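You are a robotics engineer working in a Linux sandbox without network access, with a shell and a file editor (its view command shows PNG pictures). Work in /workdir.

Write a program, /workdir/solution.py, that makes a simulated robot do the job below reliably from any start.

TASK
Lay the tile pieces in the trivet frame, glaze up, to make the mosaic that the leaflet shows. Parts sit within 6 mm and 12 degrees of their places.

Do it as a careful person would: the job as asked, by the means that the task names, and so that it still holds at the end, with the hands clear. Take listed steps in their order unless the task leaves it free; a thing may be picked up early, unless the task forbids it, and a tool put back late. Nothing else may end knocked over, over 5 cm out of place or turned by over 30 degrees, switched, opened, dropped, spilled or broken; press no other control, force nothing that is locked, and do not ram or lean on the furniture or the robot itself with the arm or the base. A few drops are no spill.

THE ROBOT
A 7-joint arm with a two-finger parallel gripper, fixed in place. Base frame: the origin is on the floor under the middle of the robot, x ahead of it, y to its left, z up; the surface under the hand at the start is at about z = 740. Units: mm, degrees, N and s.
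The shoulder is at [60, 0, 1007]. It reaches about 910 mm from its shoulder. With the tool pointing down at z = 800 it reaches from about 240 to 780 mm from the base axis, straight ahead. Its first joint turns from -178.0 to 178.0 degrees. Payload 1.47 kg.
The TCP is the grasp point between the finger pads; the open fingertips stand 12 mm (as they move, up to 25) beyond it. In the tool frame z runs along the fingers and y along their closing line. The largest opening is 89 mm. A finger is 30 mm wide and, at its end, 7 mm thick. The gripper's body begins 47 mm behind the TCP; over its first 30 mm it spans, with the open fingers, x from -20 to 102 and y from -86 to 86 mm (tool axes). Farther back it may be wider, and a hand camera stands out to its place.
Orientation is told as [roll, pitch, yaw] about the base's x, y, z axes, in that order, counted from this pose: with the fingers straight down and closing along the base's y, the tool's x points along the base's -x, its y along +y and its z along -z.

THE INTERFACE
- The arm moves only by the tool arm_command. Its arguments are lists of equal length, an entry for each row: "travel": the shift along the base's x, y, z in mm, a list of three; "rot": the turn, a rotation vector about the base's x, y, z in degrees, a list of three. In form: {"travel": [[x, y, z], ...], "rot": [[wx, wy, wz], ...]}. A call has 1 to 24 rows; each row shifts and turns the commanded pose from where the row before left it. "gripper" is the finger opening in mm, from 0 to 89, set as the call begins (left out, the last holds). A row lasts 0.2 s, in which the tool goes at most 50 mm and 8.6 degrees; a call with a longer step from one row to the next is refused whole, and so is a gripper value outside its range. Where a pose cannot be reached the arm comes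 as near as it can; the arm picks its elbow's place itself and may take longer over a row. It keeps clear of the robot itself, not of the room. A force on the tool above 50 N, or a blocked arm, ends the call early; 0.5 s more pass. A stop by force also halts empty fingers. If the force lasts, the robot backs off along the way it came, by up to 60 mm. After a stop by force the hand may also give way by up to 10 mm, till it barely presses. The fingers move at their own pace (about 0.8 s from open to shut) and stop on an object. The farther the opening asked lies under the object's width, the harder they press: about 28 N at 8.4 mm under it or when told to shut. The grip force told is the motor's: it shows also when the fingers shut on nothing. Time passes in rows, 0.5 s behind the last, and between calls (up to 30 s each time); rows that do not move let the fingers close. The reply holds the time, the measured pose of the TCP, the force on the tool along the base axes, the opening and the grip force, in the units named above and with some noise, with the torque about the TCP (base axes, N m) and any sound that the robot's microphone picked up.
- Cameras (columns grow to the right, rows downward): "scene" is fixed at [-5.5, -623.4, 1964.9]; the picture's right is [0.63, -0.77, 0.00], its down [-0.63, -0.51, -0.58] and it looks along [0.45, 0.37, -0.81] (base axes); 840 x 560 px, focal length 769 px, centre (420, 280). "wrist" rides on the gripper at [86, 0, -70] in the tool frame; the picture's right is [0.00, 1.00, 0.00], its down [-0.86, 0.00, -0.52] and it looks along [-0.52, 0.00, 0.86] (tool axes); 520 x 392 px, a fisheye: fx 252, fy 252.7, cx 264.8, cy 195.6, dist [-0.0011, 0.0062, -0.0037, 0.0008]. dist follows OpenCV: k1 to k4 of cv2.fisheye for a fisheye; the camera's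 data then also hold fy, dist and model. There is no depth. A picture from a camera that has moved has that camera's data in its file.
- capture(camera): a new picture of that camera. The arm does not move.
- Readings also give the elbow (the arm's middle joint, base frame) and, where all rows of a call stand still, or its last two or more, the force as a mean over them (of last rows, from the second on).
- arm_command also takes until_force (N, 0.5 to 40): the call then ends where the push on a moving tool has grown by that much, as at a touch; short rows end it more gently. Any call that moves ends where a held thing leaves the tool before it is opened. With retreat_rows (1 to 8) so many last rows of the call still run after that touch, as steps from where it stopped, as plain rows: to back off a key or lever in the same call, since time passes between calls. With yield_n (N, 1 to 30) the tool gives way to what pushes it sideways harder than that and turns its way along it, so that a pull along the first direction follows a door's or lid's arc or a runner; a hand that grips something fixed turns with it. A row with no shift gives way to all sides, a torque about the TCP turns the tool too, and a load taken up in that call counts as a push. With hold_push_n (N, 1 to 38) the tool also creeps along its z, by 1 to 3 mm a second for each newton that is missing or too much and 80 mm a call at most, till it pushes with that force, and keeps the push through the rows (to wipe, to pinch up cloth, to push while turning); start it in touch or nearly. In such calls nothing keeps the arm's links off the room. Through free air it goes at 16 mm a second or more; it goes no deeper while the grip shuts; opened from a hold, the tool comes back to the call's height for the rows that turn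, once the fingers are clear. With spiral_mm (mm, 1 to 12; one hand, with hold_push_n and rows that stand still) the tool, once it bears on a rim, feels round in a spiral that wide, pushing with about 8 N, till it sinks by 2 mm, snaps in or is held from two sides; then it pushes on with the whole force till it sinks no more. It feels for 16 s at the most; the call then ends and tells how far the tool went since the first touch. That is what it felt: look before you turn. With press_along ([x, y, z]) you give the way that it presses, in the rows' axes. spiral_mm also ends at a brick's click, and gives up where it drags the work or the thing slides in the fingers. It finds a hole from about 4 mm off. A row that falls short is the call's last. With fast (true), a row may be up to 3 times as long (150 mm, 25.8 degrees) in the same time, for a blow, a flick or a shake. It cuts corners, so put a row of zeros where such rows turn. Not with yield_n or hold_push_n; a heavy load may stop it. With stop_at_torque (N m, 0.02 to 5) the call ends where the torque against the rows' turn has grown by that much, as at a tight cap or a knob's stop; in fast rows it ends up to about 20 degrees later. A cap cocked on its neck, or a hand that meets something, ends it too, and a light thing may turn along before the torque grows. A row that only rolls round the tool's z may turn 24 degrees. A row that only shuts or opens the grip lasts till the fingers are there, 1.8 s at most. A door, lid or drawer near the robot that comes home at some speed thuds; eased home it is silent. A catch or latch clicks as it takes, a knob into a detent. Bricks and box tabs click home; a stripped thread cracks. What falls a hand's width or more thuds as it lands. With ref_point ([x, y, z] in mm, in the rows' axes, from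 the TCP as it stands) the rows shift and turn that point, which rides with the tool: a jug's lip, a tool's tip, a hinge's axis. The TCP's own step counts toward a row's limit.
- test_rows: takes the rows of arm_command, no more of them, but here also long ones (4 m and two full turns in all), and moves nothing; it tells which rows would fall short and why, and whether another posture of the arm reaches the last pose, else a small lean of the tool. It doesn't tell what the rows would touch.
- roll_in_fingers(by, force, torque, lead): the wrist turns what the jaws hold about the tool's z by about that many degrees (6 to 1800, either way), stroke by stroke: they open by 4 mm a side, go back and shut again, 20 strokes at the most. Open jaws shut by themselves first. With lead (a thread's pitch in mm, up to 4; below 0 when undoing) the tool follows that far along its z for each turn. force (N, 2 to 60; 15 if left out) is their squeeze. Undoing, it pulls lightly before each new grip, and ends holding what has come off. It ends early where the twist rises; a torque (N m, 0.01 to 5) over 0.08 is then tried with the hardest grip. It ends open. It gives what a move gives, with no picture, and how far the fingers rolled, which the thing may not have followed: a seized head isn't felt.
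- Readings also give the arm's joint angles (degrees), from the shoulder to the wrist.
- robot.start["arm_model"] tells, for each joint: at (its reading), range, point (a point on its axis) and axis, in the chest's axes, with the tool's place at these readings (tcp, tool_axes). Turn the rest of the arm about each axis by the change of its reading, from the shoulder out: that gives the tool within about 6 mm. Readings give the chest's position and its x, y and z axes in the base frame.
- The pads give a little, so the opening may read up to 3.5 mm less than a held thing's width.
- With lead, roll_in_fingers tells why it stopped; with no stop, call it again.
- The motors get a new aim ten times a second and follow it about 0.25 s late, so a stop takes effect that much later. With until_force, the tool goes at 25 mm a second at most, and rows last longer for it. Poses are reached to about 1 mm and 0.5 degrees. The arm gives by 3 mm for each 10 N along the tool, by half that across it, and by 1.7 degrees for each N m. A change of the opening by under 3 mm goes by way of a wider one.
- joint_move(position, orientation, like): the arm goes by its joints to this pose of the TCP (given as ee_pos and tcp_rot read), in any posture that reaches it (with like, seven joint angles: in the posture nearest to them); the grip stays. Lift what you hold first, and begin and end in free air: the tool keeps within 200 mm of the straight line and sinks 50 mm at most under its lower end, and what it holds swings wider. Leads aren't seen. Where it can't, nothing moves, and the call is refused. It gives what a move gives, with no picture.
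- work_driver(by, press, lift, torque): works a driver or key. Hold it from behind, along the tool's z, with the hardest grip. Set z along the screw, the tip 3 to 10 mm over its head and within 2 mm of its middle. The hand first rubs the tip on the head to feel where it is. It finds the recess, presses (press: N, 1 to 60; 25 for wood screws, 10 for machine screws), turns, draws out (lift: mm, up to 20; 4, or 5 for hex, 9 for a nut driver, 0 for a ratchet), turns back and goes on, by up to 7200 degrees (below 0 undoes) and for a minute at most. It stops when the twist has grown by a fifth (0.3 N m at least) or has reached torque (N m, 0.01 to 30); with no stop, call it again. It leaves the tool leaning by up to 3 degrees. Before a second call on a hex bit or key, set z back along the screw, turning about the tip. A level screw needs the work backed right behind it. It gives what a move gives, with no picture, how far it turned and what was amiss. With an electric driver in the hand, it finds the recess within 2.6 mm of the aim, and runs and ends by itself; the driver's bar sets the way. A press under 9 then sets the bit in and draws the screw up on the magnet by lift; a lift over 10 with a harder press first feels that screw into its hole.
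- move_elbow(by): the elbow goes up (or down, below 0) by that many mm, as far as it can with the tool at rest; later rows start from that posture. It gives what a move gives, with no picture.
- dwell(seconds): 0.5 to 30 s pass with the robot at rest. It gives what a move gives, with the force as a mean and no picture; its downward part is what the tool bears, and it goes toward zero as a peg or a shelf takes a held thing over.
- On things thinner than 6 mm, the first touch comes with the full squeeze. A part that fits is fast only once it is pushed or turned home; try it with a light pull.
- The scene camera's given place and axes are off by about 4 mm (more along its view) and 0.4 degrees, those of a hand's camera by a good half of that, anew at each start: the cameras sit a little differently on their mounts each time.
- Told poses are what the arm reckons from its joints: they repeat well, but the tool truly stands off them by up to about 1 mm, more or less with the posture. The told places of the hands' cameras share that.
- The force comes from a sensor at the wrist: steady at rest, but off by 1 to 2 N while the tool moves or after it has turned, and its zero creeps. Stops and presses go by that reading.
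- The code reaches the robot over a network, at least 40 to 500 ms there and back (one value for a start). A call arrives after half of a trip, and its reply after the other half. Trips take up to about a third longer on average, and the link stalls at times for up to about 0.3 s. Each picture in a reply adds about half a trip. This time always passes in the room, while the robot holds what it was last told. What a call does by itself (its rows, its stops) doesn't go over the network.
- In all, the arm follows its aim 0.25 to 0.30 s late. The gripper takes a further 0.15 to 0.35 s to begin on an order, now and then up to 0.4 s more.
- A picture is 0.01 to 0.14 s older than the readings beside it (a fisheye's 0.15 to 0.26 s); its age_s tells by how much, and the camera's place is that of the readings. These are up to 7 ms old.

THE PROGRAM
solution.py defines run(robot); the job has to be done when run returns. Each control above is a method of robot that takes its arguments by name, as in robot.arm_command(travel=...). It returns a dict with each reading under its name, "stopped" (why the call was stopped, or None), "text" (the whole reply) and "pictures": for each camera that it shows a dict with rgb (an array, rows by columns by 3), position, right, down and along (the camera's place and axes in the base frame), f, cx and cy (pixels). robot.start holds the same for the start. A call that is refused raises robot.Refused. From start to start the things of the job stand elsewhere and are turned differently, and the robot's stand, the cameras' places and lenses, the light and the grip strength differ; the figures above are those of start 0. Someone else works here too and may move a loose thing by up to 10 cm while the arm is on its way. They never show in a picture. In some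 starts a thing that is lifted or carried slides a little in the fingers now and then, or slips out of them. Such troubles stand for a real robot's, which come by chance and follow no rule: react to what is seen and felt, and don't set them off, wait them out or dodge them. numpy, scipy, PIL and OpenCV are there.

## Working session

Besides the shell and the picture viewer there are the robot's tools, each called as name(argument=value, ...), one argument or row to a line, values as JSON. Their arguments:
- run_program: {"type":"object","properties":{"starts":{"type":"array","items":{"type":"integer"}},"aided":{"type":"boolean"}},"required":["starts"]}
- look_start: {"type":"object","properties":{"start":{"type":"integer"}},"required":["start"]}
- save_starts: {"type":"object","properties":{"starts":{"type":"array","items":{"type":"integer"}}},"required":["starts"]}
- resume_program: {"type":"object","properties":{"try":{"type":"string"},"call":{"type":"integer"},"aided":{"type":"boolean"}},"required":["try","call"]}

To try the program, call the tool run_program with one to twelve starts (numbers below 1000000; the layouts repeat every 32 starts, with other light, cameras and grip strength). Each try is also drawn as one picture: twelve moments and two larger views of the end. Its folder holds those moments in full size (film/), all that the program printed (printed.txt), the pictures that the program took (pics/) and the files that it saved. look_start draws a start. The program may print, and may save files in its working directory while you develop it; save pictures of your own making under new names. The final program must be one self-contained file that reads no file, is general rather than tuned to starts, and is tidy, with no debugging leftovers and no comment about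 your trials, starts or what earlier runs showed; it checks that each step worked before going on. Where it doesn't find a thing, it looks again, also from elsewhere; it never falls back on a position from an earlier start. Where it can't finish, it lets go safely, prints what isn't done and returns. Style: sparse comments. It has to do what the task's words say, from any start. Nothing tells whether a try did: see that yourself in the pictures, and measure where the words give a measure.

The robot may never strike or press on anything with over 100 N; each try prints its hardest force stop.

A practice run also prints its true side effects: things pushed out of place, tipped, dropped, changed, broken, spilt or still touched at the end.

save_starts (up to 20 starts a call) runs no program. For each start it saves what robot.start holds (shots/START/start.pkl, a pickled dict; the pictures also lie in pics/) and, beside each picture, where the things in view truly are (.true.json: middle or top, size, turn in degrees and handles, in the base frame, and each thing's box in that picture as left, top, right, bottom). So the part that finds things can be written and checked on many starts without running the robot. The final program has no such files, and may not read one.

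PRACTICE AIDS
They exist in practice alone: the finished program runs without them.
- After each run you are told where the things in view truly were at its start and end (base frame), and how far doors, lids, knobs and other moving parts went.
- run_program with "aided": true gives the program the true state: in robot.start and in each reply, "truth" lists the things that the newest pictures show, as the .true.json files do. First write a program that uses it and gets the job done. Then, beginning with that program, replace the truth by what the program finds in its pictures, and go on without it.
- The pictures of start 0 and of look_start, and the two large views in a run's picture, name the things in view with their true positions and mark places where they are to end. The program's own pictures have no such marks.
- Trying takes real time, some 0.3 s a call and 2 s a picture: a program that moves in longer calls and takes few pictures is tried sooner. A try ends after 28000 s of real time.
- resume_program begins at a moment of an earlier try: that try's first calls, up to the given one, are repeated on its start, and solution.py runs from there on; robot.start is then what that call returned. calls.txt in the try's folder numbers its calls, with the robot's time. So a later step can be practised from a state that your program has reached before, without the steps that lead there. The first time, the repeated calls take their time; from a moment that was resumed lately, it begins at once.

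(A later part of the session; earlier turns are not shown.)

```bash
cd /workdir && sed -n '421,$p' dev/p7_job.py
```

```text
                   or arm.go(raised(grip.stance, 11.0), mm=5.0, until_force=7.0)
                   or arm.go(grip.stance, mm=2.5, until_force=6.0, rest=1))
        if stopped:
            raise Trouble("the fingers met something")
        log('  there', arm.stance - grip.stance)  #DEV
        arm.grip(grip.width - 11.0)
        log('  grip', arm.opening - grip.width, arm.state['grip_force'], arm.stance - grip.stance, arm.state['ft_force'])  #DEV
        if arm.opening < grip.width - 8.0:
            raise Trouble("the fingers shut on nothing")
        self.held, self.origin = inv(arm.pose) @ piece.pose, piece.pose
        unless(arm.rise(CARRY, mm=10.0, rest=2))
        return self.measure_held(piece, arm.look(), WIDE)

    def measure_held(self, piece, view, spans):
        """Measures how the piece sits in the fingers; tells whether it is still near level."""
        if not self.holds():
            raise Trouble("it slipped out")
        guess = view.tool @ self.held
        pivot = flat_pose(*guess[:3, 3], self.arm.stance[3])
        fit = piece.fit([view], guess, CLAMPED, spans, "held", pivot)
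        if fit.score < 0.88:
            starts = [pivot @ step_pose(np.array([0, 0, -drop, 0, pitch, yaw])) @ inv(pivot) @ guess
                      for drop, pitch, yaw in SLIDES]
            other = best_fit(piece.fit([view], T, CLAMPED, WIDE, "held", pivot) for T in starts)
            if other.score < 0.8:
                other = piece.fit([view], other.pose, FREE, WIDE, "held")
            if other.merit > fit.merit + 0.07:
                fit = other
        d = inv(pivot) @ fit.pose @ inv(guess) @ pivot  #DEV
        log('  held', fit.score, fit.merit, d[:3, 3], Rotation.from_matrix(d[:3, :3]).as_rotvec(degrees=True), 'slope', slope_of(fit.pose))  #DEV
        if fit.good:
            self.held = inv(view.tool) @ fit.pose
        piece.pose = view.tool @ self.held
        return fit.good and slope_of(piece.pose) < 7.0

    def carry(self, piece, x, y, yaw):
        clear = max(apply(self.arm.pose, self.load(piece))[:, 2].min() - self.table, CARRY)
        self.travel(self.holding_at(piece, x, y, yaw, clear), load=self.load(piece), rest=0)

    def let_go(self, widen=9.0):
        self.arm.grip(self.arm.opening + widen)
        self.held = None
        self.arm.rise(25.0, mm=10.0, rest=2)

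    def put_down(self, piece, x, y, yaw):
        self.carry(piece, x, y, yaw)
        self.arm.go(self.holding_at(piece, x, y, yaw, 6.0), mm=5.0, until_force=6.0)
        stopped = self.arm.go(self.holding_at(piece, x, y, yaw, 0.5), mm=1.5, until_force=4.0)
        log('  aside', x, y, stopped, self.arm.state['ft_force'])  #DEV
        piece.pose = levelled(self.arm.pose @ self.held, self.table + THICK)
        self.let_go(14.0)

    def set_aside(self, piece):
        """Puts the held piece down on the table where a good grip on it can be had."""
        now, placing = self.arm.pose @ self.held, self.place_cost(piece)
        options = []
        for radius in (70.0, 55.0, 42.0):
            for xy in self.bare_spots(now[:2, 3], radius, piece)[:60:8]:
                for roll in (0, 30, -30, 60, -60, 100, -100):
                    yaw = yaw_of(now) + azimuth(xy) - roll - self.arm.stance[3]
                    down = self.holding_at(piece, *xy, yaw, 0.5)[None]
                    cost = stance_cost(self.room, down, self.arm.opening + 14.0, [], HOVER)[0]
                    again = self.pick_cost(piece, self.fine[piece],
                                           flat_pose(*xy, self.table + THICK, yaw)) + placing
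                    options.append((cost + min(again.min(), 99.0)
                                    + np.linalg.norm(xy - now[:2, 3]) / 60.0, *xy, yaw))
            if options and min(options)[0] < 20.0:
                break
        if not options or not np.isfinite(min(options)[0]):
            raise Trouble("there is no room to set it down")
        self.put_down(piece, *min(options)[1:])

    def insert(self, piece):
        """Lowers the held piece into its place and lets go; False if it is still held."""
        arm, bumps = self.arm, []
        target = self.frame.pose @ self.best_seat(piece)
        self.carry(piece, *target[:2, 3], yaw_of(target))
        while True:
            seat = self.best_seat(piece, bumps[1:])
            over = self.frame.pose @ flat_pose(0, 0, THICK + 6.0, 0) @ seat @ inv(self.held)
            unless(arm.shift(over, mm=5.0, until_force=6.0, rest=2))
            view = arm.look()
            if not self.measure_held(piece, view, NEAR):
                return False
            if not self.track_frame(view, [piece.solid(piece.pose, 1.0)]):
                self.put_down(piece, *self.origin[:2, 3], yaw_of(self.origin))
                self.refind_frame()
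                return True
            tool = self.frame.pose @ seat @ inv(self.held)
            lift = self.release_height(piece, tool)
            stopped = arm.shift(flat_pose(0, 0, THICK + 2.5, 0) @ tool, mm=2.0, until_force=6.0)
            log('  over', arm.pose[:3, 3] - tool[:3, 3], yaw_of(arm.pose @ inv(tool)))  #DEV
            if not stopped and mismatch(piece, arm.pose @ self.held, tool @ self.held) > 2.5:
                raise Trouble("the arm fell short")
            stopped = stopped or arm.shift(flat_pose(0, 0, lift, 0) @ tool, mm=1.2, until_force=3.5)
            log('  down', (inv(piece.place) @ seat)[:2, 3], yaw_of(seat), 'lift', lift, (stopped or '')[:30], arm.pose[:3, 3] - tool[:3, 3], yaw_of(arm.pose @ inv(tool)), arm.state['ft_force'])  #DEV
            if not self.holds():
                raise Trouble("it slipped out")
            if not stopped or arm.pose[2, 3] - tool[2, 3] < max(lift + 1.0, 3.0) or len(bumps) > 3:
                break
            bumps.append(seat)
        piece.pose = self.frame.pose @ seat
        self.let_go()
        self.examine(piece, piece.pose, 135.0, arm.look())
        return True

    def holds(self):
        return self.held is not None and self.arm.opening > self.grip.width - 8.0

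    def slide(self, piece, target):
        """Presses on the piece with both fingertips and slides it to that pose."""
        arm, pose = self.arm, piece.pose
        stances = np.array([stance(pose[:3, 3], roll, tilt) for tilt in range(8, 49, 8)
                            for roll in range(-150, 151, 15)])
        sides = normals_of(piece.outline)
        across = np.abs(direction(stances[:, 3] + 90.0 - yaw_of(pose)) @ sides.T) + 1e-6
        span = (((sides * piece.outline).sum(1) - 4.0) / across).min(1)
        openings = np.clip(2.0 * span - 14.0, 0.0, 45.0) * (slope_of(pose) < 1.0)
        edge = np.stack(np.broadcast_arrays(-PAD, 0.0, tip_depth(openings)), 1)
        stances[:, :3] -= on_tool(stances, edge[:, None])[:, 0] - stances[:, :3]
        sunk = -piece.solid(pose).gap(on_tool(stances, finger_points(openings, TIPS))).min(1)
        stances[:, 2] += sunk
        cost = stance_cost(self.room, stances, openings, self.solids(piece), HOVER)
        cost += 0.2 * stances[:, 4] - 0.2 * openings + 2.0 * sunk
        if not np.isfinite(cost.min()):
            raise Trouble("it is out of reach")
        touch = stances[cost.argmin()]
        self.travel(raised(touch, 45.0), openings[cost.argmin()])
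        touched = (arm.go(raised(touch, 7.0), mm=5.0, until_force=4.0)
                   or arm.go(raised(touch, -5.0), mm=1.0, until_force=3.0))
        shift, turn = target[:2, 3] - pose[:2, 3], wrap(yaw_of(target) - yaw_of(pose))
        log('  slide', piece.name, shift, turn, touch, openings[cost.argmin()], bool(touched), arm.stance - touch, arm.state['ft_force'])  #DEV
        if touched:
            middle = flat_pose(*pose[:3, 3], 0.0)
            steps = [(0.0, -0.9), (0.0, -1.8)] + [(f, -1.8) for f in np.linspace(0, 1, 15)]
            steps += [(1.0, dz) for dz in (-1.8, -1.8, 0.0, 2.0, 4.0)]
            arm.follow([middle @ flat_pose(*f * shift, dz, f * turn) @ inv(middle) @ arm.pose
                        for f, dz in steps])
            log('  slid', arm.stance - touch)  #DEV
            piece.pose = levelled(target, pose[2, 3])
        arm.rise(26.0, mm=10.0)
        arm.grip(MAX_OPENING)
        self.examine(piece, piece.pose, 135.0, arm.look())

    def in_the_way(self, piece):
        """The laid neighbour that narrows the piece's place too much, if there is one."""
        ring = apply(self.best_seat(piece), at_height(along_outline(piece.outline, 3.0), -THICK / 2))
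        gaps = {p: p.solid(p.seat).gap(ring).min() for p in self.laid()}
        log('  gaps', sorted(gaps.values())[:3])  #DEV
        if min(gaps.values(), default=9.0) > 1.2:
            return None
        astray = {p: mismatch(p, p.seat, p.place) - 0.7 * self.slides[p]
                  for p, gap in gaps.items() if gap < 1.8}
        worst = max(astray, key=astray.get)
        return worst if astray[worst] > 1.0 else None

    def toward_room(self, piece):
        """A pose a little nearer to free room, for a piece that cannot be gripped where it is."""
        here = piece.pose[:2, 3]
        if self.in_frame(piece.pose, -4.0):
            empty = [p.place[:3, 3] for p in self.pieces if p.seat is None]
            spots = apply(self.frame.pose, np.mean(empty, axis=0))[None, :2]
        else:
            spots = self.bare_spots(here, 50.0, piece)
        if not len(spots):
            raise Trouble("there is no way to grip it")
        return flat_pose(*(here + 22.0 * unit(spots[0] - here)), 0.0, yaw_of(piece.pose))

    def step(self, piece):
        """Does the next thing that brings the piece nearer to lying in its place."""
        self.arm.raise_elbow()
        if piece in self.unsure:
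            return self.search(piece)
        neighbour = self.in_the_way(piece)
        if neighbour is not None:
            self.slides[neighbour] += 1
            return self.slide(neighbour, self.frame.pose @ neighbour.place)
        shift, turn = apart(piece.pose, self.frame.pose @ piece.place)
        near = shift < 20.0 and turn < 25.0
        grip = None if near and self.slides[piece] < 4 else self.choose_grip(piece)
        if grip is None:
            self.slides[piece] += 1
            return self.slide(piece, self.frame.pose @ self.best_seat(piece) if near
                              else self.toward_room(piece))
        if self.approach(piece, grip):
            self.slides[piece] = 0
            if not (self.pick(piece) and self.grip.fine and self.insert(piece)):
                self.set_aside(piece)

    def recover(self, piece):
        """Leaves the hand empty and above the table, the piece put down if it is still held."""
        if self.grip is not None:
            self.grip.grips.blame(self.grip.index)
        if self.holds():
            try:
                self.arm.rise(10.0)
                self.set_aside(piece)
            except Trouble:
                if self.holds():
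                    self.arm.rise(self.table - self.arm.pose[2, 3], mm=3.0, until_force=4.0)
        if self.held is not None:
            piece.pose = levelled(self.arm.pose @ self.held, self.table + THICK)
        if self.holds():
            self.let_go(14.0)
        elif self.arm.pose[2, 3] < self.table + 70.0:
            self.arm.rise(30.0, mm=10.0)
        self.held = None
        self.doubt(piece)

    def lay_all(self):
        """Always works on the first piece, in the leaflet's order, that does not lie right."""
        while todo := [p for p in self.pieces if p.seat is None and self.tries[p] < TRIES]:
            piece, self.grip = todo[0], None
            self.tries[piece] += 1
            log(piece.name, self.arm.state['time'])  #DEV
            try:
                self.step(piece)
            except Trouble as trouble:
                log('  TROUBLE', trouble)  #DEV
                self.amiss[piece] = str(trouble)
                self.tries[piece] += 6 * (self.amiss[piece] == "it is not in sight")
                self.recover(piece)

    def withdraw(self):
        self.arm.raise_elbow()
        try:
            self.travel(stance((450.0, 0.0, self.table + 220.0), 0.0, 0.0), MAX_OPENING)
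        except Trouble:
            self.arm.rise(60.0, mm=10.0, until_force=8.0)


def attempt(action, times):
    """Repeats the action until it goes through; returns what was amiss if it never does."""
    amiss = None
    for _ in range(times):
        try:
            return action()
        except Trouble as trouble:
            log('  TROUBLE', trouble)  #DEV
            amiss = str(trouble)
    return amiss


def run(robot):
    job = Job(robot)
    amiss = attempt(job.get_bearings, 3)
    if amiss:
        print(f"Not done: no piece is laid, as {amiss}.")
        job.withdraw()
        dump(job)  #DEV
        return
    if 'trial' in globals(): trial(job)  #DEV
    for _ in range(3):
        job.lay_all()
        amiss = attempt(job.check, 2)
        if len(job.laid()) == len(job.pieces):
            break
    job.lay_all()
    job.withdraw()
    if amiss:
        print(f"Not done: the last look at the mosaic ({amiss}).")
    for piece in job.pieces:
        if piece.seat is None:
            print(f"Not done: the {piece.name} ({job.amiss.get(piece, 'it does not sit right')}).")
    print(f"{len(job.laid())} of {len(job.pieces)} pieces lie in their places.")
    dump(job)  #DEV
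```

```bash
cd /workdir && cat dev/p0_head.py dev/p0_mosaic.py dev/p1_geom.py dev/p2_arm.py dev/p3_view.py
```

```text
"""Lays the tile pieces in the trivet frame, step by step as the leaflet shows.

The hand camera finds the frame, the pieces and whatever stands in the way. Each piece is
gripped by its upper half, measured in the fingers against the frame, lowered into its place
and checked there. Lengths are in mm, angles in degrees, poses are 4 x 4 matrices.
"""
from collections import Counter, namedtuple

import cv2
import numpy as np
from scipy.spatial.transform import Rotation

# The leaflet's view from above, about the frame's middle, in the order of its steps.
MOSAIC = [
    ("large", "green", [(-56.5, 31.9), (-4.9, 45.0), (-7.9, 68.6), (-66.3, 68.6)]),
    ("small", "yellow", [(-88.6, 10.9), (-58.6, 29.0), (-69.1, 68.6), (-88.6, 68.6)]),
    ("small", "red", [(57.0, 33.5), (88.6, 48.1), (88.6, 68.6), (54.0, 68.6)]),
    ("small", "white", [(18.5, 15.7), (54.4, 32.2), (51.2, 68.6), (29.5, 68.6)]),
    ("small", "blue", [(2.7, 8.5), (15.3, 14.3), (26.7, 68.6), (-5.1, 68.6)]),
    ("large", "white", [(-44.5, -13.2), (0.0, 7.2), (-4.5, 42.3), (-55.8, 29.3)]),
    ("small", "teal", [(-88.6, -33.5), (-47.0, -14.4), (-57.9, 26.2), (-88.5, 7.7)]),
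    ("large", "yellow", [(9.2, -29.8), (56.0, -38.8), (41.3, 23.2), (16.9, 12.0)]),
    ("large", "teal", [(50.8, -5.2), (88.6, -18.0), (88.6, 45.0), (43.8, 24.4)]),
    ("large", "red", [(-88.6, -68.6), (-44.2, -68.6), (-43.4, -15.7), (-88.6, -36.5)]),
    ("large", "orange", [(-40.8, -28.5), (4.4, -40.8), (13.8, 10.6), (-40.6, -14.5)]),
    ("small", "orange", [(65.9, -68.6), (88.6, -68.6), (88.6, -20.9), (51.6, -8.4)]),
    ("large", "blue", [(2.2, -68.6), (63.1, -68.6), (56.7, -41.7), (8.8, -32.5)]),
    ("small", "green", [(-41.4, -68.6), (-0.6, -68.6), (3.9, -43.6), (-40.9, -31.3)]),
]
HUES = {"red": (-15, 15), "orange": (13, 33), "yellow": (35, 58), "green": (80, 145),
        "teal": (152, 205), "blue": (205, 260)}
TABLE, THICK, BEVEL = 740.0, 10.0, 0.7
FRAME_OUT, FRAME_IN, FLOOR, RIM = (98.0, 78.0), (90.0, 70.0), 12.0, 17.0
LEAFLET_WIDTH, LEAFLET_HEIGHT, LEAFLET_LEAN = 420.0, 297.0, 30.0

SHOULDER = np.array([60.0, 0.0, 1007.0])
STRETCH, FOLD = 643.0, 250.0
WRIST_BACK, WRIST_SIDE, ROLL_LIMIT = 247.0, 76.0, 158.0
PAD, MAX_OPENING = 15.0, 89.0
LENS = np.array([86.0, 0.0, -70.0])

GRID = 3.0
CELLS = np.stack(np.meshgrid(np.arange(180.0, 1060.0, GRID), np.arange(-780.0, 780.0, GRID),
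                             indexing="ij"), -1)


# ---------------------------------------------------------------- geometry

def wrap(angle):
    return (angle + 180.0) % 360.0 - 180.0


def unit(v):
    return v / (np.linalg.norm(v, axis=-1, keepdims=True) + 1e-12)


def direction(angle):
    a = np.radians(angle)
    return np.stack([np.cos(a), np.sin(a)], -1)


def bearing(v):
    return np.degrees(np.arctan2(v[..., 1], v[..., 0]))


def rigid(axes, origin):
    T = np.eye(4)
    T[:3, :3], T[:3, 3] = axes, origin
    return T


def flat_pose(x, y, z, yaw):
    c, s = direction(yaw)
    return rigid([[c, -s, 0], [s, c, 0], [0, 0, 1]], [x, y, z])


def step_pose(d):
    return rigid(Rotation.from_rotvec(d[3:6], degrees=True).as_matrix(), d[:3])


def inv(T):
    return rigid(T[:3, :3].T, -T[:3, :3].T @ T[:3, 3])


def apply(T, points):
    return points @ T[:3, :3].T + T[:3, 3]


def yaw_of(T):
    return float(bearing(T[:2, 0]))


def slope_of(T):
    return float(np.degrees(np.arccos(np.clip(T[2, 2], -1, 1))))


def levelled(T, z):
    return flat_pose(T[0, 3], T[1, 3], z, yaw_of(T))


def apart(A, B):
    return float(np.linalg.norm(A[:2, 3] - B[:2, 3])), abs(wrap(yaw_of(A) - yaw_of(B)))


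def at_height(xy, z):
    xy = np.asarray(xy, float)
    return np.concatenate([xy, np.broadcast_to(z, xy.shape[:-1])[..., None]], -1)


def rectangle(x0, x1, y0, y1):
    return np.array([[x0, y0], [x1, y0], [x1, y1], [x0, y1]], float)


def normals_of(outline):
    along = unit(np.roll(outline, -1, 0) - outline)
    return np.stack([along[:, 1], -along[:, 0]], 1)


def along_outline(outline, spacing):
    return np.concatenate([
        np.linspace(a, b, int(np.linalg.norm(b - a) / spacing) + 1, endpoint=False)
        for a, b in zip(outline, np.roll(outline, -1, 0))])


class Prism:
    """A convex outline between two heights, as half-spaces in the base frame."""

    def __init__(self, T, outline, low, high, grow=0.0):
        sides = normals_of(outline)
        normals = np.vstack([at_height(sides, 0.0), [[0, 0, 1], [0, 0, -1]]])
        limits = np.r_[(sides * outline).sum(1), high, -low] + grow
        self.normals = normals @ T[:3, :3].T
        self.limits = limits + self.normals @ T[:3, 3]

    def gap(self, points):
        return (points @ self.normals.T - self.limits).max(-1)

    def hides(self, eye, points):
        rate = (points - eye) @ self.normals.T
        rate[np.abs(rate) < 1e-9] = 1e-9
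        cross = (self.limits - self.normals @ eye) / rate
        enter = np.where(rate < 0, cross, 0.0).max(-1)
        leave = np.where(rate > 0, cross, 1.0).min(-1)
        return enter < leave


def tip_depth(opening):
    """How far the fingertips stand beyond the TCP; they swing on 55 mm links."""
    return np.sqrt(55.0 ** 2 - (opening / 2 - 9.0) ** 2) - 29.8


def azimuth(points):
    return bearing(points[..., :2] - SHOULDER[:2])


def tool_axes(heading, tilt):
    """Heading: where the camera's side points. Tilt: how far the fingers lean that way."""
    heading, tilt = np.broadcast_arrays(heading, tilt)
    h, t = direction(heading), direction(tilt)
    x = at_height(h * t[..., :1], t[..., 1])
    z = at_height(h * t[..., 1:], -t[..., 0])
    return np.stack([x, np.cross(z, x), z], -1)


def stance(point, roll, tilt):
    """A tool pose as x, y, z, heading, tilt, given by the wrist's roll from straight outward."""
    point = np.asarray(point, float)
    return np.r_[point, azimuth(point) - roll, tilt]


def stance_pose(s):
    return rigid(tool_axes(s[3], s[4]), s[:3])


def stance_of(T):
    heading = azimuth(T[:3, 3]) + wrap(bearing(T[:2, 1]) + 90.0 - azimuth(T[:3, 3]))
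    return np.r_[T[:3, 3], heading, np.degrees(np.arcsin(T[2, 0]))]


def raised(s, dz):
    return s + np.array([0, 0, dz, 0, 0])


def between(a, b, mm=40.0, degrees=8.0):
    count = max(np.linalg.norm(b[:3] - a[:3]) / mm, np.linalg.norm(b[3:] - a[3:]) / degrees)
    return np.linspace(a, b, int(count) + 2)[1:]


# ---------------------------------------------------------------- arm

class Arm:
    def __init__(self, robot):
        self.robot = robot
        self.state = robot.start
        self.mount = np.eye(4)
        self.camera_to_tool = inv(camera_pose(robot.start["pictures"]["wrist"])) @ self.pose

    @property
    def pose(self):
        turn = Rotation.from_euler("xyz", self.state["tcp_rot"], degrees=True).as_matrix()
        return rigid(turn @ np.diag([-1.0, 1.0, -1.0]), self.state["ee_pos"])

    @property
    def stance(self):
        T = self.pose
        near = azimuth(T[:3, 3]) - self.state["joint angles"][6]
        heading = near + wrap(bearing(T[:2, 1]) + 90.0 - near)
        return np.r_[T[:3, 3], heading, np.degrees(np.arcsin(T[2, 0]))]

    @property
    def opening(self):
        return float(self.state["grip_width"])

    def follow(self, poses, rest=0, **options):
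        """Goes through the poses, one a row; returns why it was stopped, or None."""
        chain = [self.pose] + list(poses)
        chain += chain[-1:] * rest
        rows = [((b[:3, 3] - a[:3, 3]).tolist(),
                 Rotation.from_matrix(b[:3, :3] @ a[:3, :3].T).as_rotvec(degrees=True).tolist())
                for a, b in zip(chain, chain[1:])]
        for first in range(0, len(rows), 24):
            travel, rot = map(list, zip(*rows[first:first + 24]))
            try:
                self.state = self.robot.arm_command(travel=travel, rot=rot, **options)
            except self.robot.Refused as refusal:
                return str(refusal)
            if self.state["stopped"]:
                return self.state["stopped"]
        return None

    def go(self, *stances, mm=40.0, **options):
        path = [self.stance]
        for s in stances:
            path.extend(between(path[-1], s, mm))
        return self.follow([stance_pose(s) for s in path[1:]], **options)

    def shift(self, target, mm=40.0, **options):
        here = self.pose
        turn = Rotation.from_matrix(target[:3, :3] @ here[:3, :3].T).as_rotvec(degrees=True)
        travel = target[:3, 3] - here[:3, 3]
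        count = int(max(np.linalg.norm(travel) / mm, np.linalg.norm(turn) / 6.0)) + 1
        poses = [rigid(Rotation.from_rotvec(turn * f, degrees=True).as_matrix() @ here[:3, :3],
                       here[:3, 3] + travel * f) for f in np.arange(1, count + 1) / count]
        return self.follow(poses, **options)

    def rise(self, dz, **options):
        return self.shift(flat_pose(0, 0, dz, 0) @ self.pose, **options)

    def grip(self, opening):
        opening = float(np.clip(opening, 0.0, MAX_OPENING))
        return self.follow([], rest=5, gripper=opening)

    def raise_elbow(self):
        if abs(self.state["joint angles"][2]) > 18.0:
            try:
                self.state = self.robot.move_elbow(by=150)
            except self.robot.Refused:
                pass

    def look(self):
        picture = self.robot.capture(camera="wrist")["pictures"]["wrist"]
        return View(picture, self.mount, self.camera_to_tool, self.opening)


# ---------------------------------------------------------------- pictures

def camera_pose(picture):
    u, _, v = np.linalg.svd(np.array([picture[k] for k in ("right", "down", "along")], float).T)
    return rigid(u @ v, picture["position"])


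class View:
    """A picture of the hand camera; mount is the correction of the camera's told pose."""

    def __init__(self, picture, mount, camera_to_tool, opening):
        self.rgb = np.asarray(picture["rgb"], np.float32)
        self.told = camera_pose(picture)
        self.mount = mount
        self.white = table_colour(self)
        self.tool = self.told @ camera_to_tool
        self.focal = np.array([picture["f"], picture["fy"]], float)
        self.centre = np.array([picture["cx"], picture["cy"]], float)
        self.dist = np.r_[np.asarray(picture["dist"], float)[::-1], 1.0]
        self.hand = [Prism(self.tool, rectangle(-37, 37, -90, 90), -150, -46)]
        inner, tip = opening / 2, tip_depth(opening)
        for side in (-1, 1):
            for half, near, far, end in ((16, 1.2, 9, 1), (16, 1.2, 15, -14), (19, 0, 42, -42)):
                y0, y1 = sorted((side * (inner + near), side * (inner + far)))
                self.hand.append(Prism(self.tool, rectangle(-half, half, y0, y1), -60, tip + end))

    @property
    def camera(self):
        return self.told @ self.mount

    def project(self, points, camera=None):
        q = apply(inv(self.camera if camera is None else camera), points)
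        r = np.hypot(q[..., 0], q[..., 1]) + 1e-9
        angle = np.arctan2(r, q[..., 2])
        scale = angle * np.polyval(self.dist, angle ** 2) / r
        return self.centre + self.focal * q[..., :2] * scale[..., None]

    def on_plane(self, pixels, z):
        q = (pixels - self.centre) / self.focal
        bent = np.linalg.norm(q, axis=-1)
        angle = bent
        for _ in range(4):
            angle = bent / np.polyval(self.dist, angle ** 2)
        camera = self.camera
        rays = at_height(unit(q) * np.sin(angle)[..., None], np.cos(angle)) @ camera[:3, :3].T
        return camera[:3, 3] + rays * ((z - camera[2, 3]) / np.minimum(rays[..., 2:], -0.05))

    def sees(self, points, solids=(), border=5.0):
        pixels = self.project(points)
        size = np.array(self.rgb.shape[1::-1])
        seen = ((pixels > border) & (pixels < size - 1 - border)).all(-1)
        seen &= np.linalg.norm(pixels - self.centre, axis=-1) < 272.0 - border
        eye = self.camera[:3, 3]
        for solid in [*self.hand, *solids]:
            seen[seen] = ~solid.hides(eye, points[seen])
        return seen

    def sample(self, pixels):
        grid = pixels.reshape(len(pixels), -1, 2).astype(np.float32)
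        colours = cv2.remap(self.rgb, grid[..., 0], grid[..., 1], cv2.INTER_LINEAR)
        return colours.reshape(pixels.shape[:-1] + (3,))
```

```bash
cd /workdir && cat dev/p4_fit.py dev/p5_find.py; cat dev/lib.py dev/hooks.py
```

```text
# ---------------------------------------------------------------- fitting edges

class Edges:
    """Short stretches of a body's level edges, in its own axes."""

    def __init__(self, outline, z, length, skip, inward=False):
        mid, half, out = [], [], []
        for a, b, normal in zip(outline, np.roll(outline, -1, 0), normals_of(outline)):
            along = unit(b - a)
            a, b = a + skip * along, b - skip * along
            count = max(1, round(np.linalg.norm(b - a) / length))
            for k in range(count):
                mid.append(a + (b - a) * (k + 0.5) / count)
                half.append((b - a) / count / 2)
                out.append(-normal if inward else normal)
        self.mid, self.half, self.out = at_height(mid, z), at_height(half, 0), at_height(out, 0)

    def facing(self, view, T):
        """Whether the camera looks onto the wall under each stretch."""
        return ((apply(inv(T), view.camera[:3, 3]) - self.mid) * self.out).sum(1) > 0

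    def in_sight(self, view, T, solids, aside=0.0):
        return np.logical_and(*(view.sees(apply(T, self.mid + aside * self.out + end), solids)
                                for end in (self.half, -self.half)))

    def across(self, view, T):
        """Each stretch in the picture: its middle, its run and its outward normal."""
        middle, ahead, behind, outside = (view.project(apply(T, self.mid + step))
                                          for step in (0.0, self.half, -self.half, self.out))
        normals = unit(ahead - behind)[:, ::-1] * [1, -1]
        normals *= np.sign(((outside - middle) * normals).sum(1))[:, None]
        return middle, ahead - behind, normals


class Marks:
    """The steps in colour that a picture shows across the stretches, within reach pixels.

    The rule tells which step counts: the "outermost", the "innermost", or the innermost that
    gets "brighter" or "darker" outward.
    """

    def __init__(self, view, T, edges, use, reach, rule, shade=1.0):
        self.view, self.points = view, edges.mid[use]
        self.centres, along, self.normals = (a[use] for a in edges.across(view, T))
        count = 2 * int(np.ceil(reach))
        self.offsets = np.arange(-count, count + 1) / 2.0
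        self.peaks = np.zeros((len(self.points), len(self.offsets)))
        self.found = np.zeros(len(self.points), bool)
        self.shifts = np.zeros(len(self.points))
        if not len(self.points):
            return
        offsets = np.arange(-count - 3, count + 4) / 2.0
        grid = (self.centres[:, None, None] + self.normals[:, None, None] * offsets[:, None]
                + along[:, None, None] * np.linspace(-0.42, 0.42, 7)[:, None, None])
        profile = view.sample(grid).mean(1)
        profile -= (1.0 - shade) * profile.mean(-1, keepdims=True)
        step = profile[:, 2:] - profile[:, :-2]
        size, brighter = np.linalg.norm(step, axis=-1), step.sum(-1) > 0
        if rule == "brighter":
            size *= brighter
        inner = size[:, 2:-2]
        self.peaks = inner * ((inner >= size[:, 1:-3]) & (inner > size[:, 3:-1]) & (inner > 3.0))
        clear = self.peaks > 0.45 * size.max(1, keepdims=True)
        if rule == "darker":
            darker = (clear | (self.peaks > 15.0)) & ~brighter[:, 2:-2]
            clear = np.where(darker.any(1, keepdims=True), darker, clear)
        self.found = clear.any(1)
        last = len(self.offsets) - 1 - clear[:, ::-1].argmax(1)
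        pick = (last if rule == "outermost" else clear.argmax(1)) + 2
        rows, window = np.arange(len(pick)), pick[:, None] + np.arange(-2, 3)
        weight = (step[rows[:, None], window] * unit(step[rows, pick])[:, None]).sum(-1)
        weight = np.maximum(weight - 0.4 * weight[:, 2:3], 0.0) + 1e-9
        self.shifts = (weight * offsets[window + 1]).sum(1) / weight.sum(1)

    def offsets_at(self, T, camera=None):
        seen = self.view.project(apply(T, self.points), camera)
        return ((seen - self.centres) * self.normals).sum(1)

    def errors(self, T, camera=None):
        return (self.offsets_at(T, camera) - self.shifts)[self.found]

    def votes(self, T, moves, blur):
        """How many stretches fall on a step after each move in x, y and yaw."""
        rates = [self.offsets_at(T @ flat_pose(x, y, 0.0, yaw)) for x, y, yaw in np.eye(3)]
        index = np.rint(2.0 * (moves @ np.array(rates) - self.offsets[0])).astype(int)
        nearness = np.maximum(1.0 - np.abs(self.offsets[:, None] - self.offsets) / blur, 0.0)
        support = ((1.0 - np.exp(-self.peaks / 12.0))[:, :, None] * nearness).max(1, initial=0.0)
        return support[np.arange(len(support)), np.clip(index, 0, len(self.offsets) - 1)].sum(1)


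def solve(errors, sigma, scale, start=None):
    """Robust least squares about a prior of zero; a sigma of 0 holds that unknown still."""
    sigma = np.asarray(sigma, float)
    free = np.flatnonzero(sigma)
    x = np.zeros(len(sigma)) if start is None else np.array(start, float)
    base = errors(x)
    slopes = np.stack([(errors(x + 0.01 * np.eye(len(x))[k]) - base) / 0.01 for k in free], 1)
    prior = np.diag(sigma[free] ** -2.0)
    step = np.zeros(len(free))
    for width in (4 * scale, 2 * scale, scale, scale, scale):
        weight = 1.0 / (1.0 + ((base + slopes @ step) / width) ** 2) ** 2
        normal = slopes.T @ (slopes * weight[:, None]) + prior
        step = -np.linalg.solve(normal, slopes.T @ (weight * base) + prior @ x[free])
    x[free] += step
    return x


def vote(marks_at, guess, mm, degrees, pixels_per_mm):
    """The pose within that shift and turn of the guess that the most edges speak for."""
    steps = np.linspace(-1.0, 1.0, 17)
    moves = np.stack(np.meshgrid(steps, steps, steps), -1).reshape(-1, 3)
    total = -0.7 * (moves ** 2).sum(1)
    moves = moves * [mm, mm, degrees]
    for marks in marks_at(guess, 2.0 + pixels_per_mm * (mm + 0.4 * degrees)):
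        total = total + marks.votes(guess, moves, 1.6 + pixels_per_mm * mm / 12.0)
    x, y, yaw = moves[total.argmax()]
    return guess @ flat_pose(x, y, 0.0, yaw)


class Fit:
    """The pose near a guess at which a body's edges best lie on those in the pictures."""

    def __init__(self, marks_at, guess, sigma, reaches, pivot=None):
        pivot = guess if pivot is None else pivot
        arm, x = inv(pivot) @ guess, np.zeros(6)
        for reach in reaches:
            marks = marks_at(pivot @ step_pose(x) @ arm, reach)

            def errors(d):
                return np.concatenate([m.errors(pivot @ step_pose(d) @ arm) for m in marks])

            x = solve(errors, sigma, max(0.9, reach / 4), x)
        self.pose = pivot @ step_pose(x) @ arm
        self.marks = marks  #DEV
        miss = np.abs(errors(x))
        self.tried = sum(len(m.points) for m in marks)
        self.hits = int((miss < 1.0).sum())
        self.score = self.hits / max(self.tried, 1)
        self.merit = np.maximum(1.0 - (miss / 1.2) ** 2, 0.0).sum() / (self.tried + 3)


def best_fit(fits):
    return max(fits, key=lambda fit: fit.merit)


FLAT = (30, 30, 0, 0, 0, 30)
CLAMPED = (3, 2, 0.7, 0.3, 2.5, 5)
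FREE = (30, 30, 10, 15, 15, 30)
NEAR, WIDE = ((2.5, 4.0),), ((8.0, 14.0), (2.5, 4.0))


class Piece:
    """A tile piece; its own origin is the middle of its glazed face."""

    def __init__(self, size, colour, corners):
        corners = np.array(corners, float)
        m = cv2.moments(corners.astype(np.float32))
        middle = np.array([m["m10"], m["m01"]]) / m["m00"]
        self.name, self.colour, self.area = f"{size} {colour} piece", colour, m["m00"]
        self.outline = corners - middle
        self.place = flat_pose(*middle, FLOOR + THICK, 0.0)
        self.top = Edges(self.outline, -BEVEL, 5.0, 1.5)
        self.bottom = Edges(self.outline, -THICK, 5.0, 1.5)
        self.pose = None
        self.seat = None

    def solid(self, T, grow=0.0):
        return Prism(T, self.outline, -THICK, 0.0, grow)

    def corners(self, T):
        return apply(T, at_height(self.outline, 0.0))

    def marks(self, view, T, reach, state, solids=()):
        """Marks on the edges that show best when the piece is "loose", "held" or "laid"."""
        top = self.top.in_sight(view, T, solids)
        if state == "laid":
            return [Marks(view, T, self.top, top, reach, "darker")]
        middle, _, normals = self.top.across(view, T)
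        side = ((view.project(apply(T, self.bottom.mid)) - middle) * normals).sum(1)
        far, near = side < 0.7, side > (2.5 if state == "held" else 4.5)
        shade = 1.0 if self.colour == "white" else 0.3
        return [Marks(view, T, self.top, top & (far | near & (state == "loose")), reach,
                      "outermost", shade),
                Marks(view, T, self.top, top & ~far & ~near, reach, "innermost", shade),
                Marks(view, T, self.bottom, self.bottom.in_sight(view, T, solids) & near, reach,
                      "outermost", 0.5)]

    def fit(self, views, guess, sigma=FLAT, spans=NEAR, state="loose", pivot=None):
        def marks_at(T, reach):
            return [m for view in views for m in self.marks(view, T, reach, state)]

        distance = min(np.linalg.norm(guess[:3, 3] - view.camera[:3, 3]) for view in views)
        for mm, degrees in spans:
            guess = vote(marks_at, guess, mm, degrees, views[0].focal[0] / distance)
        fit = Fit(marks_at, guess, sigma, (2, 2) if sigma == FLAT else (3, 3, 2, 2), pivot)
        fit.distance = distance
        fit.good = fit.score > 0.65 and fit.hits > 0.45 * len(self.top.mid)
        return fit

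    def shows(self, view, T, solids=()):
        """The shares of the face that are in sight, and of those that have its colour."""
        ring = along_outline(self.outline, 8.0)
        points = apply(T, at_height(np.vstack([0.8 * ring, 0.45 * ring]), 0.0))
        seen = view.sees(points, solids)
        if seen.sum() < 4:
            return 0.0, 0.0
        match = has_colour(view.sample(view.project(points[seen])) / view.white, self.colour, 0.12)
        return float(seen.mean()), float(match.mean())


def mismatch(piece, A, B):
    """How far, seen from above, the piece's corners lie apart at the two poses, at most."""
    return float(np.linalg.norm((piece.corners(A) - piece.corners(B))[:, :2], axis=1).max())


# ---------------------------------------------------------------- finding things

def hue_saturation(colours):
    hsv = cv2.cvtColor(colours.reshape(1, -1, 3).astype(np.float32), cv2.COLOR_RGB2HSV)
    return np.moveaxis(hsv.reshape(colours.shape), -1, 0)


def has_colour(colours, name, level):
    """Colours are relative to the table's; a higher level asks for a purer one."""
    hue, saturation, value = hue_saturation(colours)
    if name == "white":
        return (saturation < 0.2) & (value > 1.08 + level)
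    low, high = HUES[name]
    purity = level * (1.0 if low > 60 else 1.9)
    return ((hue - low) % 360 < high - low) & (saturation > purity) & (value > 0.45)


def table_colour(view):
    pixels = view.rgb[10:230:4, 70:450:4].reshape(-1, 3)
    _, saturation, value = hue_saturation(pixels)
    grey = pixels[(saturation < 0.25) & (value > 70)]
    if len(grey) < 100:
        return np.full(3, 130.0, np.float32)
    return np.median(grey[grey.sum(1) <= np.percentile(grey.sum(1), 70)], axis=0)


def match_outline(piece, ring):
    """The piece's likeliest positions and turns on a blob's rim, with the mean misfit of each."""
    m = cv2.moments(ring.astype(np.float32))
    middle = np.array([m["m10"], m["m01"]]) / m["m00"]
    sides = normals_of(piece.outline)
    limits = (sides * piece.outline).sum(1)
    yaws = np.arange(0.0, 360.0, 4.0)
    turned = direction(bearing(sides)[None] + yaws[:, None])
    misfit = np.abs((turned @ (ring - middle).T - limits[:, None]).max(1)).mean(1)
    dips = np.flatnonzero((misfit <= np.roll(misfit, 1)) & (misfit < np.roll(misfit, -1)))
    return [(misfit[k], middle, yaws[k]) for k in dips[np.argsort(misfit[dips])][:2]]


def blobs(view, colour, z):
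    """Rims of the patches of one colour, on the plane at height z."""
    colours = cv2.GaussianBlur(view.rgb, (0, 0), 0.7) / view.white
    for level in (0.3, 0.18, 0.42) if colour != "white" else (0.3, 0.18, 0.45, 0.6):
        mask = has_colour(colours, colour, level).astype(np.uint8)
        mask = cv2.morphologyEx(mask, cv2.MORPH_OPEN, np.ones((3, 3), np.uint8))
        for contour in cv2.findContours(mask, cv2.RETR_EXTERNAL, cv2.CHAIN_APPROX_NONE)[0]:
            if len(contour) >= 30:
                ring = view.on_plane(contour[::len(contour) // 60 + 1, 0].astype(float), z)[:, :2]
                yield ring, abs(cv2.contourArea(ring.astype(np.float32)))


def likely_poses(view, piece, z, slack):
    """Poses at which a patch of the piece's colour has about its shape, with their misfits."""
    eye = view.camera[:3, 3]
    found = []
    for ring, area in blobs(view, piece.colour, z):
        if abs(area / piece.area - 1.0) > 0.16 * slack:
            continue
        if np.linalg.norm(ring.mean(0) - eye[:2]) > 1.8 * (eye[2] - z):
            continue
        for misfit, middle, yaw in match_outline(piece, ring):
            pose = flat_pose(*middle, z, yaw)
            if misfit < slack and all(mismatch(piece, pose, T) > 3.0 for _, T in found):
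                found.append((misfit, pose))
    return found


def sightings(view, piece, z):
    """Fits of the piece to whatever has its colour and shape and lies flat at that height."""
    fits = [piece.fit([view], pose) for _, pose in likely_poses(view, piece, z, 2.2)]
    return [f for f in fits if f.good and f.score > 0.72 and piece.shows(view, f.pose)[1] > 0.6]


def triangulate(piece, views, guess, eye, table, state_at):
    """The best fit in two pictures along the line of sight from eye, flat or sloping."""
    def along_sight(z):
        xyz = eye + (guess[:3, 3] - eye) * (eye[2] - z) / (eye[2] - guess[2, 3])
        return flat_pose(*xyz, yaw_of(guess))

    def best_of(starts):
        return best_fit(piece.fit(views, T, FREE, WIDE, state_at(T)) for T in starts)

    best = best_of(along_sight(table + height) for height in range(10, 35, 4))
    if best.score < 0.85:
        leans = [step_pose(np.r_[0, 0, 0, slope * direction(angle), 0])
                 for slope in (11, 22) for angle in range(0, 360, 60)]
        best = best_of([best.pose] + [along_sight(best.pose[2, 3]) @ lean for lean in leans])
    return best


class Frame:
    """The trivet frame; its own origin is on the table under its middle."""

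    def __init__(self):
        self.outer = rectangle(-FRAME_OUT[0], FRAME_OUT[0], -FRAME_OUT[1], FRAME_OUT[1])
        self.inner = rectangle(-FRAME_IN[0], FRAME_IN[0], -FRAME_IN[1], FRAME_IN[1])
        # The bars are rounded, so their edges show a little off the corners.
        outward = np.sign(self.inner)
        self.lip = Edges(self.inner + 0.35 * outward, RIM, 10.0, 6.0, inward=True)
        self.foot = Edges(self.inner - 0.25 * outward, FLOOR, 10.0, 6.0, inward=True)
        self.brim = Edges(self.outer - 0.55 * outward, RIM, 10.0, 4.0)
        self.pose = None

    def solid(self, grow=0.0):
        return Prism(self.pose, self.outer, 0.0, RIM, grow)

    def walls(self):
        (a, b), (c, d) = FRAME_OUT, FRAME_IN
        bars = ((-a, a, d, b), (-a, a, -b, -d), (c, a, -b, b), (-a, -c, -b, b))
        return [Prism(self.pose, rectangle(*bar), 0.0, RIM) for bar in bars]

    def marks(self, view, T, reach, solids=()):
        eye = view.camera[:3, 3]
        marks = []
        for edges in [self.lip, self.foot] + [self.brim] * (reach <= 4):
            use = edges.facing(view, T) == (edges is self.foot)
            use &= np.linalg.norm(apply(T, edges.mid) - eye, axis=1) < 2.3 * (eye[2] - T[2, 3])
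            use &= edges.in_sight(view, T, solids, -1.0) & edges.in_sight(view, T, solids, 3.5)
            marks.append(Marks(view, T, edges, use, reach, "brighter"))
        return marks


def top_view(views, z, solids=()):
    """What each picture shows on a level grid, relative to the table's colour; NaN if unseen."""
    points = at_height(CELLS, z)
    layers = []
    for view in views:
        colours = view.sample(view.project(points)) / view.white
        offset = points - view.camera[:3, 3]
        seen = np.linalg.norm(offset[..., :2], axis=-1) < -1.7 * offset[..., 2]
        seen[seen] = view.sees(points[seen], solids)
        colours[~seen] = np.nan
        layers.append(colours)
    return np.array(layers)


def middle_layer(layers):
    """The median over the pictures that show a cell, the lower one of two."""
    count = np.isfinite(layers).sum(0, keepdims=True)
    return np.take_along_axis(np.sort(layers, axis=0), np.maximum(count - 1, 0) // 2, 0)[0]


def frame_guesses(views, table):
    """Poses at which a dark rim lies between lighter sides, best first."""
    value = middle_layer(top_view(views, table + RIM).max(-1))
    dark = np.nan_to_num(np.clip((0.85 - value) / 0.3, 0, 1), nan=0.2).astype(np.float32)
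    cells = np.arange(-46, 47) * GRID
    offsets = np.stack(np.meshgrid(cells, cells, indexing="ij"), -1)
    found = []
    for yaw in np.arange(-180.0, 0.0, 3.0):
        local = np.abs(offsets @ direction(np.array([yaw, yaw + 90])).T)
        gap = (local - (np.array(FRAME_OUT) + FRAME_IN) / 2).max(-1)
        rim, beside = np.abs(gap) < 4, (np.abs(gap) > 12) & (np.abs(gap) < 22)
        response = cv2.filter2D(dark, -1, (rim / rim.sum() - beside / beside.sum()).astype("f4"))
        i, j = np.unravel_index(response.argmax(), response.shape)
        found.append((response[i, j], flat_pose(*CELLS[i, j], table, yaw)))
    return [T for score, T in sorted(found, key=lambda f: -f[0])[:4] if score > 0.25]


def find_leaflet(views, frame, table):
    """The pose of the middle of the leaflet's foot, x pointing to its back; None if unseen."""
    paper = np.nan_to_num(middle_layer(top_view(views, table).min(-1))) > 1.25
    paper &= frame.solid().gap(at_height(CELLS, table)) > 3
    foot = paper & np.roll(paper, -1, 0) & ~np.roll(paper, 1, 0) & ~np.roll(paper, 3, 0)
    points = CELLS[foot & (CELLS[..., 0] > frame.pose[0, 3] - 60)] - [GRID / 2, 0]
    best = (0.55 * LEAFLET_WIDTH / GRID, None)
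    for yaw in np.arange(-50.0, 50.0, 1.0):
        depth, side = (points @ direction(np.array([yaw, yaw + 90])).T).T
        votes = np.abs(depth[:, None] - depth) < GRID
        if len(points) and votes.sum(1).max() > best[0]:
            line = votes[votes.sum(1).argmax()]
            spots = np.arange(side[line].min(), side[line].max(), GRID)
            count = (np.abs(side[line] - spots[:, None]) < LEAFLET_WIDTH / 2 + GRID).sum(1)
            if count.max() > best[0]:
                middle = flat_pose(depth[line].mean(), spots[count == count.max()].mean(), table, 0)
                best = (count.max(), flat_pose(0, 0, 0, yaw) @ middle)
    return best[1]


def calibrate(views, frame, mount):
    """Finds how the camera sits on the hand from pictures of the frame, and how well each fits."""
    guess, x = frame.pose, np.zeros(12)
    sigma = (3, 3, 3, 0.4, 0.4, 0.4, 30, 30, 0, 0, 0, 30)
    for reach in (16, 10, 5, 3, 2, 2):
        marks = [m for v in views for m in frame.marks(v, frame.pose, reach)]

        def errors(d):
            T, seat = guess @ step_pose(d[6:]), step_pose(d[:6])
            return np.concatenate([m.errors(T, m.view.told @ seat) for m in marks])

        x = solve(errors, sigma, max(0.6, reach / 4), x)
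        mount[:], frame.pose = step_pose(x[:6]), guess @ step_pose(x[6:])
    return [Fit(lambda T, reach: frame.marks(v, T, reach), frame.pose, (1, 1, 0, 0, 0, 0.3),
                (3, 2)).score for v in views]


import pickle,sys,glob,json,re
import numpy as np, cv2
def load(parts='p'):
    src=''.join(open(f).read() for f in sorted(glob.glob((__import__('os').environ.get('SRC','/workdir/dev'))+'/p[0-9]_*.py')))
    g={'__name__':'sol'}; open('/workdir/out/sol.py','w').write(src); exec(compile(src,'/workdir/out/sol.py','exec'),g); return g
globals().update({k:v for k,v in load().items() if not k.startswith('__')})
class FakeRobot:
    def __init__(s,start): s.start=start
def survey_log(s,run='007'):
    st,log=pickle.load(open(f'/workdir/runs/{run}_start{s}/log.pkl','rb')); arm=Arm(FakeRobot(st))
    return st,arm,[(n,View(p,arm.mount,arm.camera_to_tool,r['grip_width'])) for n,p,r in log]
TRUTH_ORDER=['small red','small white','small yellow','small blue','small green','small orange','small teal','large orange','large green','large blue','large yellow','large red','large teal','large white']
def true_tiles(s,pieces,T=None):
    if T is None: T=json.load(open(f'/workdir/shots/{s}/pics/000_scene.true.json'))['things']
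    T=[t for t in T if 'tile' in t['name']]; o={}
    for n,t in zip(TRUTH_ORDER,T):
        p=[p for p in pieces if p.name.startswith(n)][0]; b=(p.outline.min(0)+p.outline.max(0))/2
        o[p.name]=flat_pose(*t['centre'][:2],t['centre'][2]+5,t['yaw'])@flat_pose(-b[0],-b[1],0,0)
    return o
def draw_marks(v,marks,T,k=3,im=None):
    if im is None: im=cv2.resize(v.rgb.astype(np.uint8),None,fx=k,fy=k,interpolation=cv2.INTER_CUBIC)
    for m in marks:
        if not len(m.points): continue
        for a,b in zip(v.project(apply(T,m.points))[m.found],(m.centres+m.normals*m.shifts[:,None])[m.found]):
            cv2.circle(im,tuple(((a+.5)*k).astype(int)),1,(255,0,255),-1); cv2.circle(im,tuple(((b+.5)*k).astype(int)),1,(0,255,0),-1)
    return im
class Run:
    def __init__(s,folder):
        s.folder=glob.glob(f'/workdir/runs/{folder}*')[0]; s.d=pickle.load(open(s.folder+'/log.pkl','rb')); s.arm=Arm(FakeRobot(s.d['start'])); s.log=s.d['log']
    def view(s,k):
        n,p,st,mount,truth=s.d['views'][k][:5]; v=View(p,getattr(s,'mount',mount),s.arm.camera_to_tool,st['grip_width']); v.state=st; v.truth=truth; v.line=s.log[n] if n<len(s.log) else ''; return v
    def __len__(s): return len(s.d['views'])
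def sheet(ims,cols,path='/workdir/out/a.png',labels=None):
    ims=[np.ascontiguousarray(i.astype(np.uint8)) for i in ims]
    for i,l in zip(ims,labels or []): cv2.putText(i,str(l),(4,16),0,.55,(255,255,0),1)
    while len(ims)%cols: ims.append(np.zeros_like(ims[0]))
    cv2.imwrite(path,np.vstack([np.hstack(ims[i:i+cols]) for i in range(0,len(ims),cols)])[...,::-1])
P={p.name[:-6]:p for p in [Piece(*m) for m in MOSAIC]}
def truth_pose(v,piece,near=None):
    """truth entry of this piece (by size) in the view's truth list"""
    size=piece.outline.max(0)-piece.outline.min(0); b=(piece.outline.min(0)+piece.outline.max(0))/2
    c=[t for t in v.truth or [] if 'tile' in t['name'] and t['name'][:5]==piece.name[:5]]
    c=[t for t in c if np.abs(np.array(t['size'][:2])-size).max()<1.4]
    if not c: return None
    t=min(c,key=lambda t:np.abs(np.array(t['size'][:2])-size).sum())
    return flat_pose(*t['centre'][:2],t['centre'][2]+5,t['yaw'])@flat_pose(-b[0],-b[1],0,0)
def crop(v,piece,T,marks=(),k=4,half=62):
    im=draw_marks(v,marks,T,k); c=((v.project(T[:3,3][None])[0])*k).astype(int)
    im=cv2.copyMakeBorder(im,half*k,half*k,half*k,half*k,0)
    return im[c[1]:c[1]+2*half*k,c[0]:c[0]+2*half*k]
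def rebuild(r,n=7):
    """Job with the room and pieces as after the survey of a logged run"""
    G=Job.__init__.__globals__; G['log']=lambda *a:None
    job=Job(FakeRobot(r.d['start'])); views=[r.view(k) for k in range(n)]
    job.find_frame(views); job.spot(views)
    job.room.chart(views, job.frame, [job.frame.solid(5.0)] + job.solids(grow=4.0))
    return job


import pickle as _pk

_LOG = []; _VIEWS = []
def _fmt(a):
    if isinstance(a, (float, np.floating)): return '%.2f' % a
    if isinstance(a, (list, tuple, np.ndarray)): return '[' + ' '.join(_fmt(b) for b in a) + ']'
    return str(a)
def log(*a):
    line = ' '.join(_fmt(x) for x in a)
    _LOG.append(line)
    open('log.txt', 'a').write(line + '\n')
_look = Arm.look
def _look2(self):
    r = self.robot.capture(camera="wrist"); p = r["pictures"]["wrist"]
    _VIEWS.append((len(_LOG), p, self.state, self.mount.copy(), r.get('truth')))
    open('log.txt', 'a').write('    #view %d\n' % (len(_VIEWS) - 1))
    return View(p, self.mount, self.camera_to_tool, self.opening)
Arm.look = _look2
def dump(job):
    _pk.dump(dict(start=job.arm.robot.start, views=_VIEWS, log=_LOG, frame=job.frame.pose, table=job.table,
                  seats={p.name: p.seat for p in job.pieces}), open('log.pkl', 'wb'))
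    print('time', job.arm.state['time'], 'views', len(_VIEWS), 'troubles', sum('TROUBLE' in l for l in _LOG))
```

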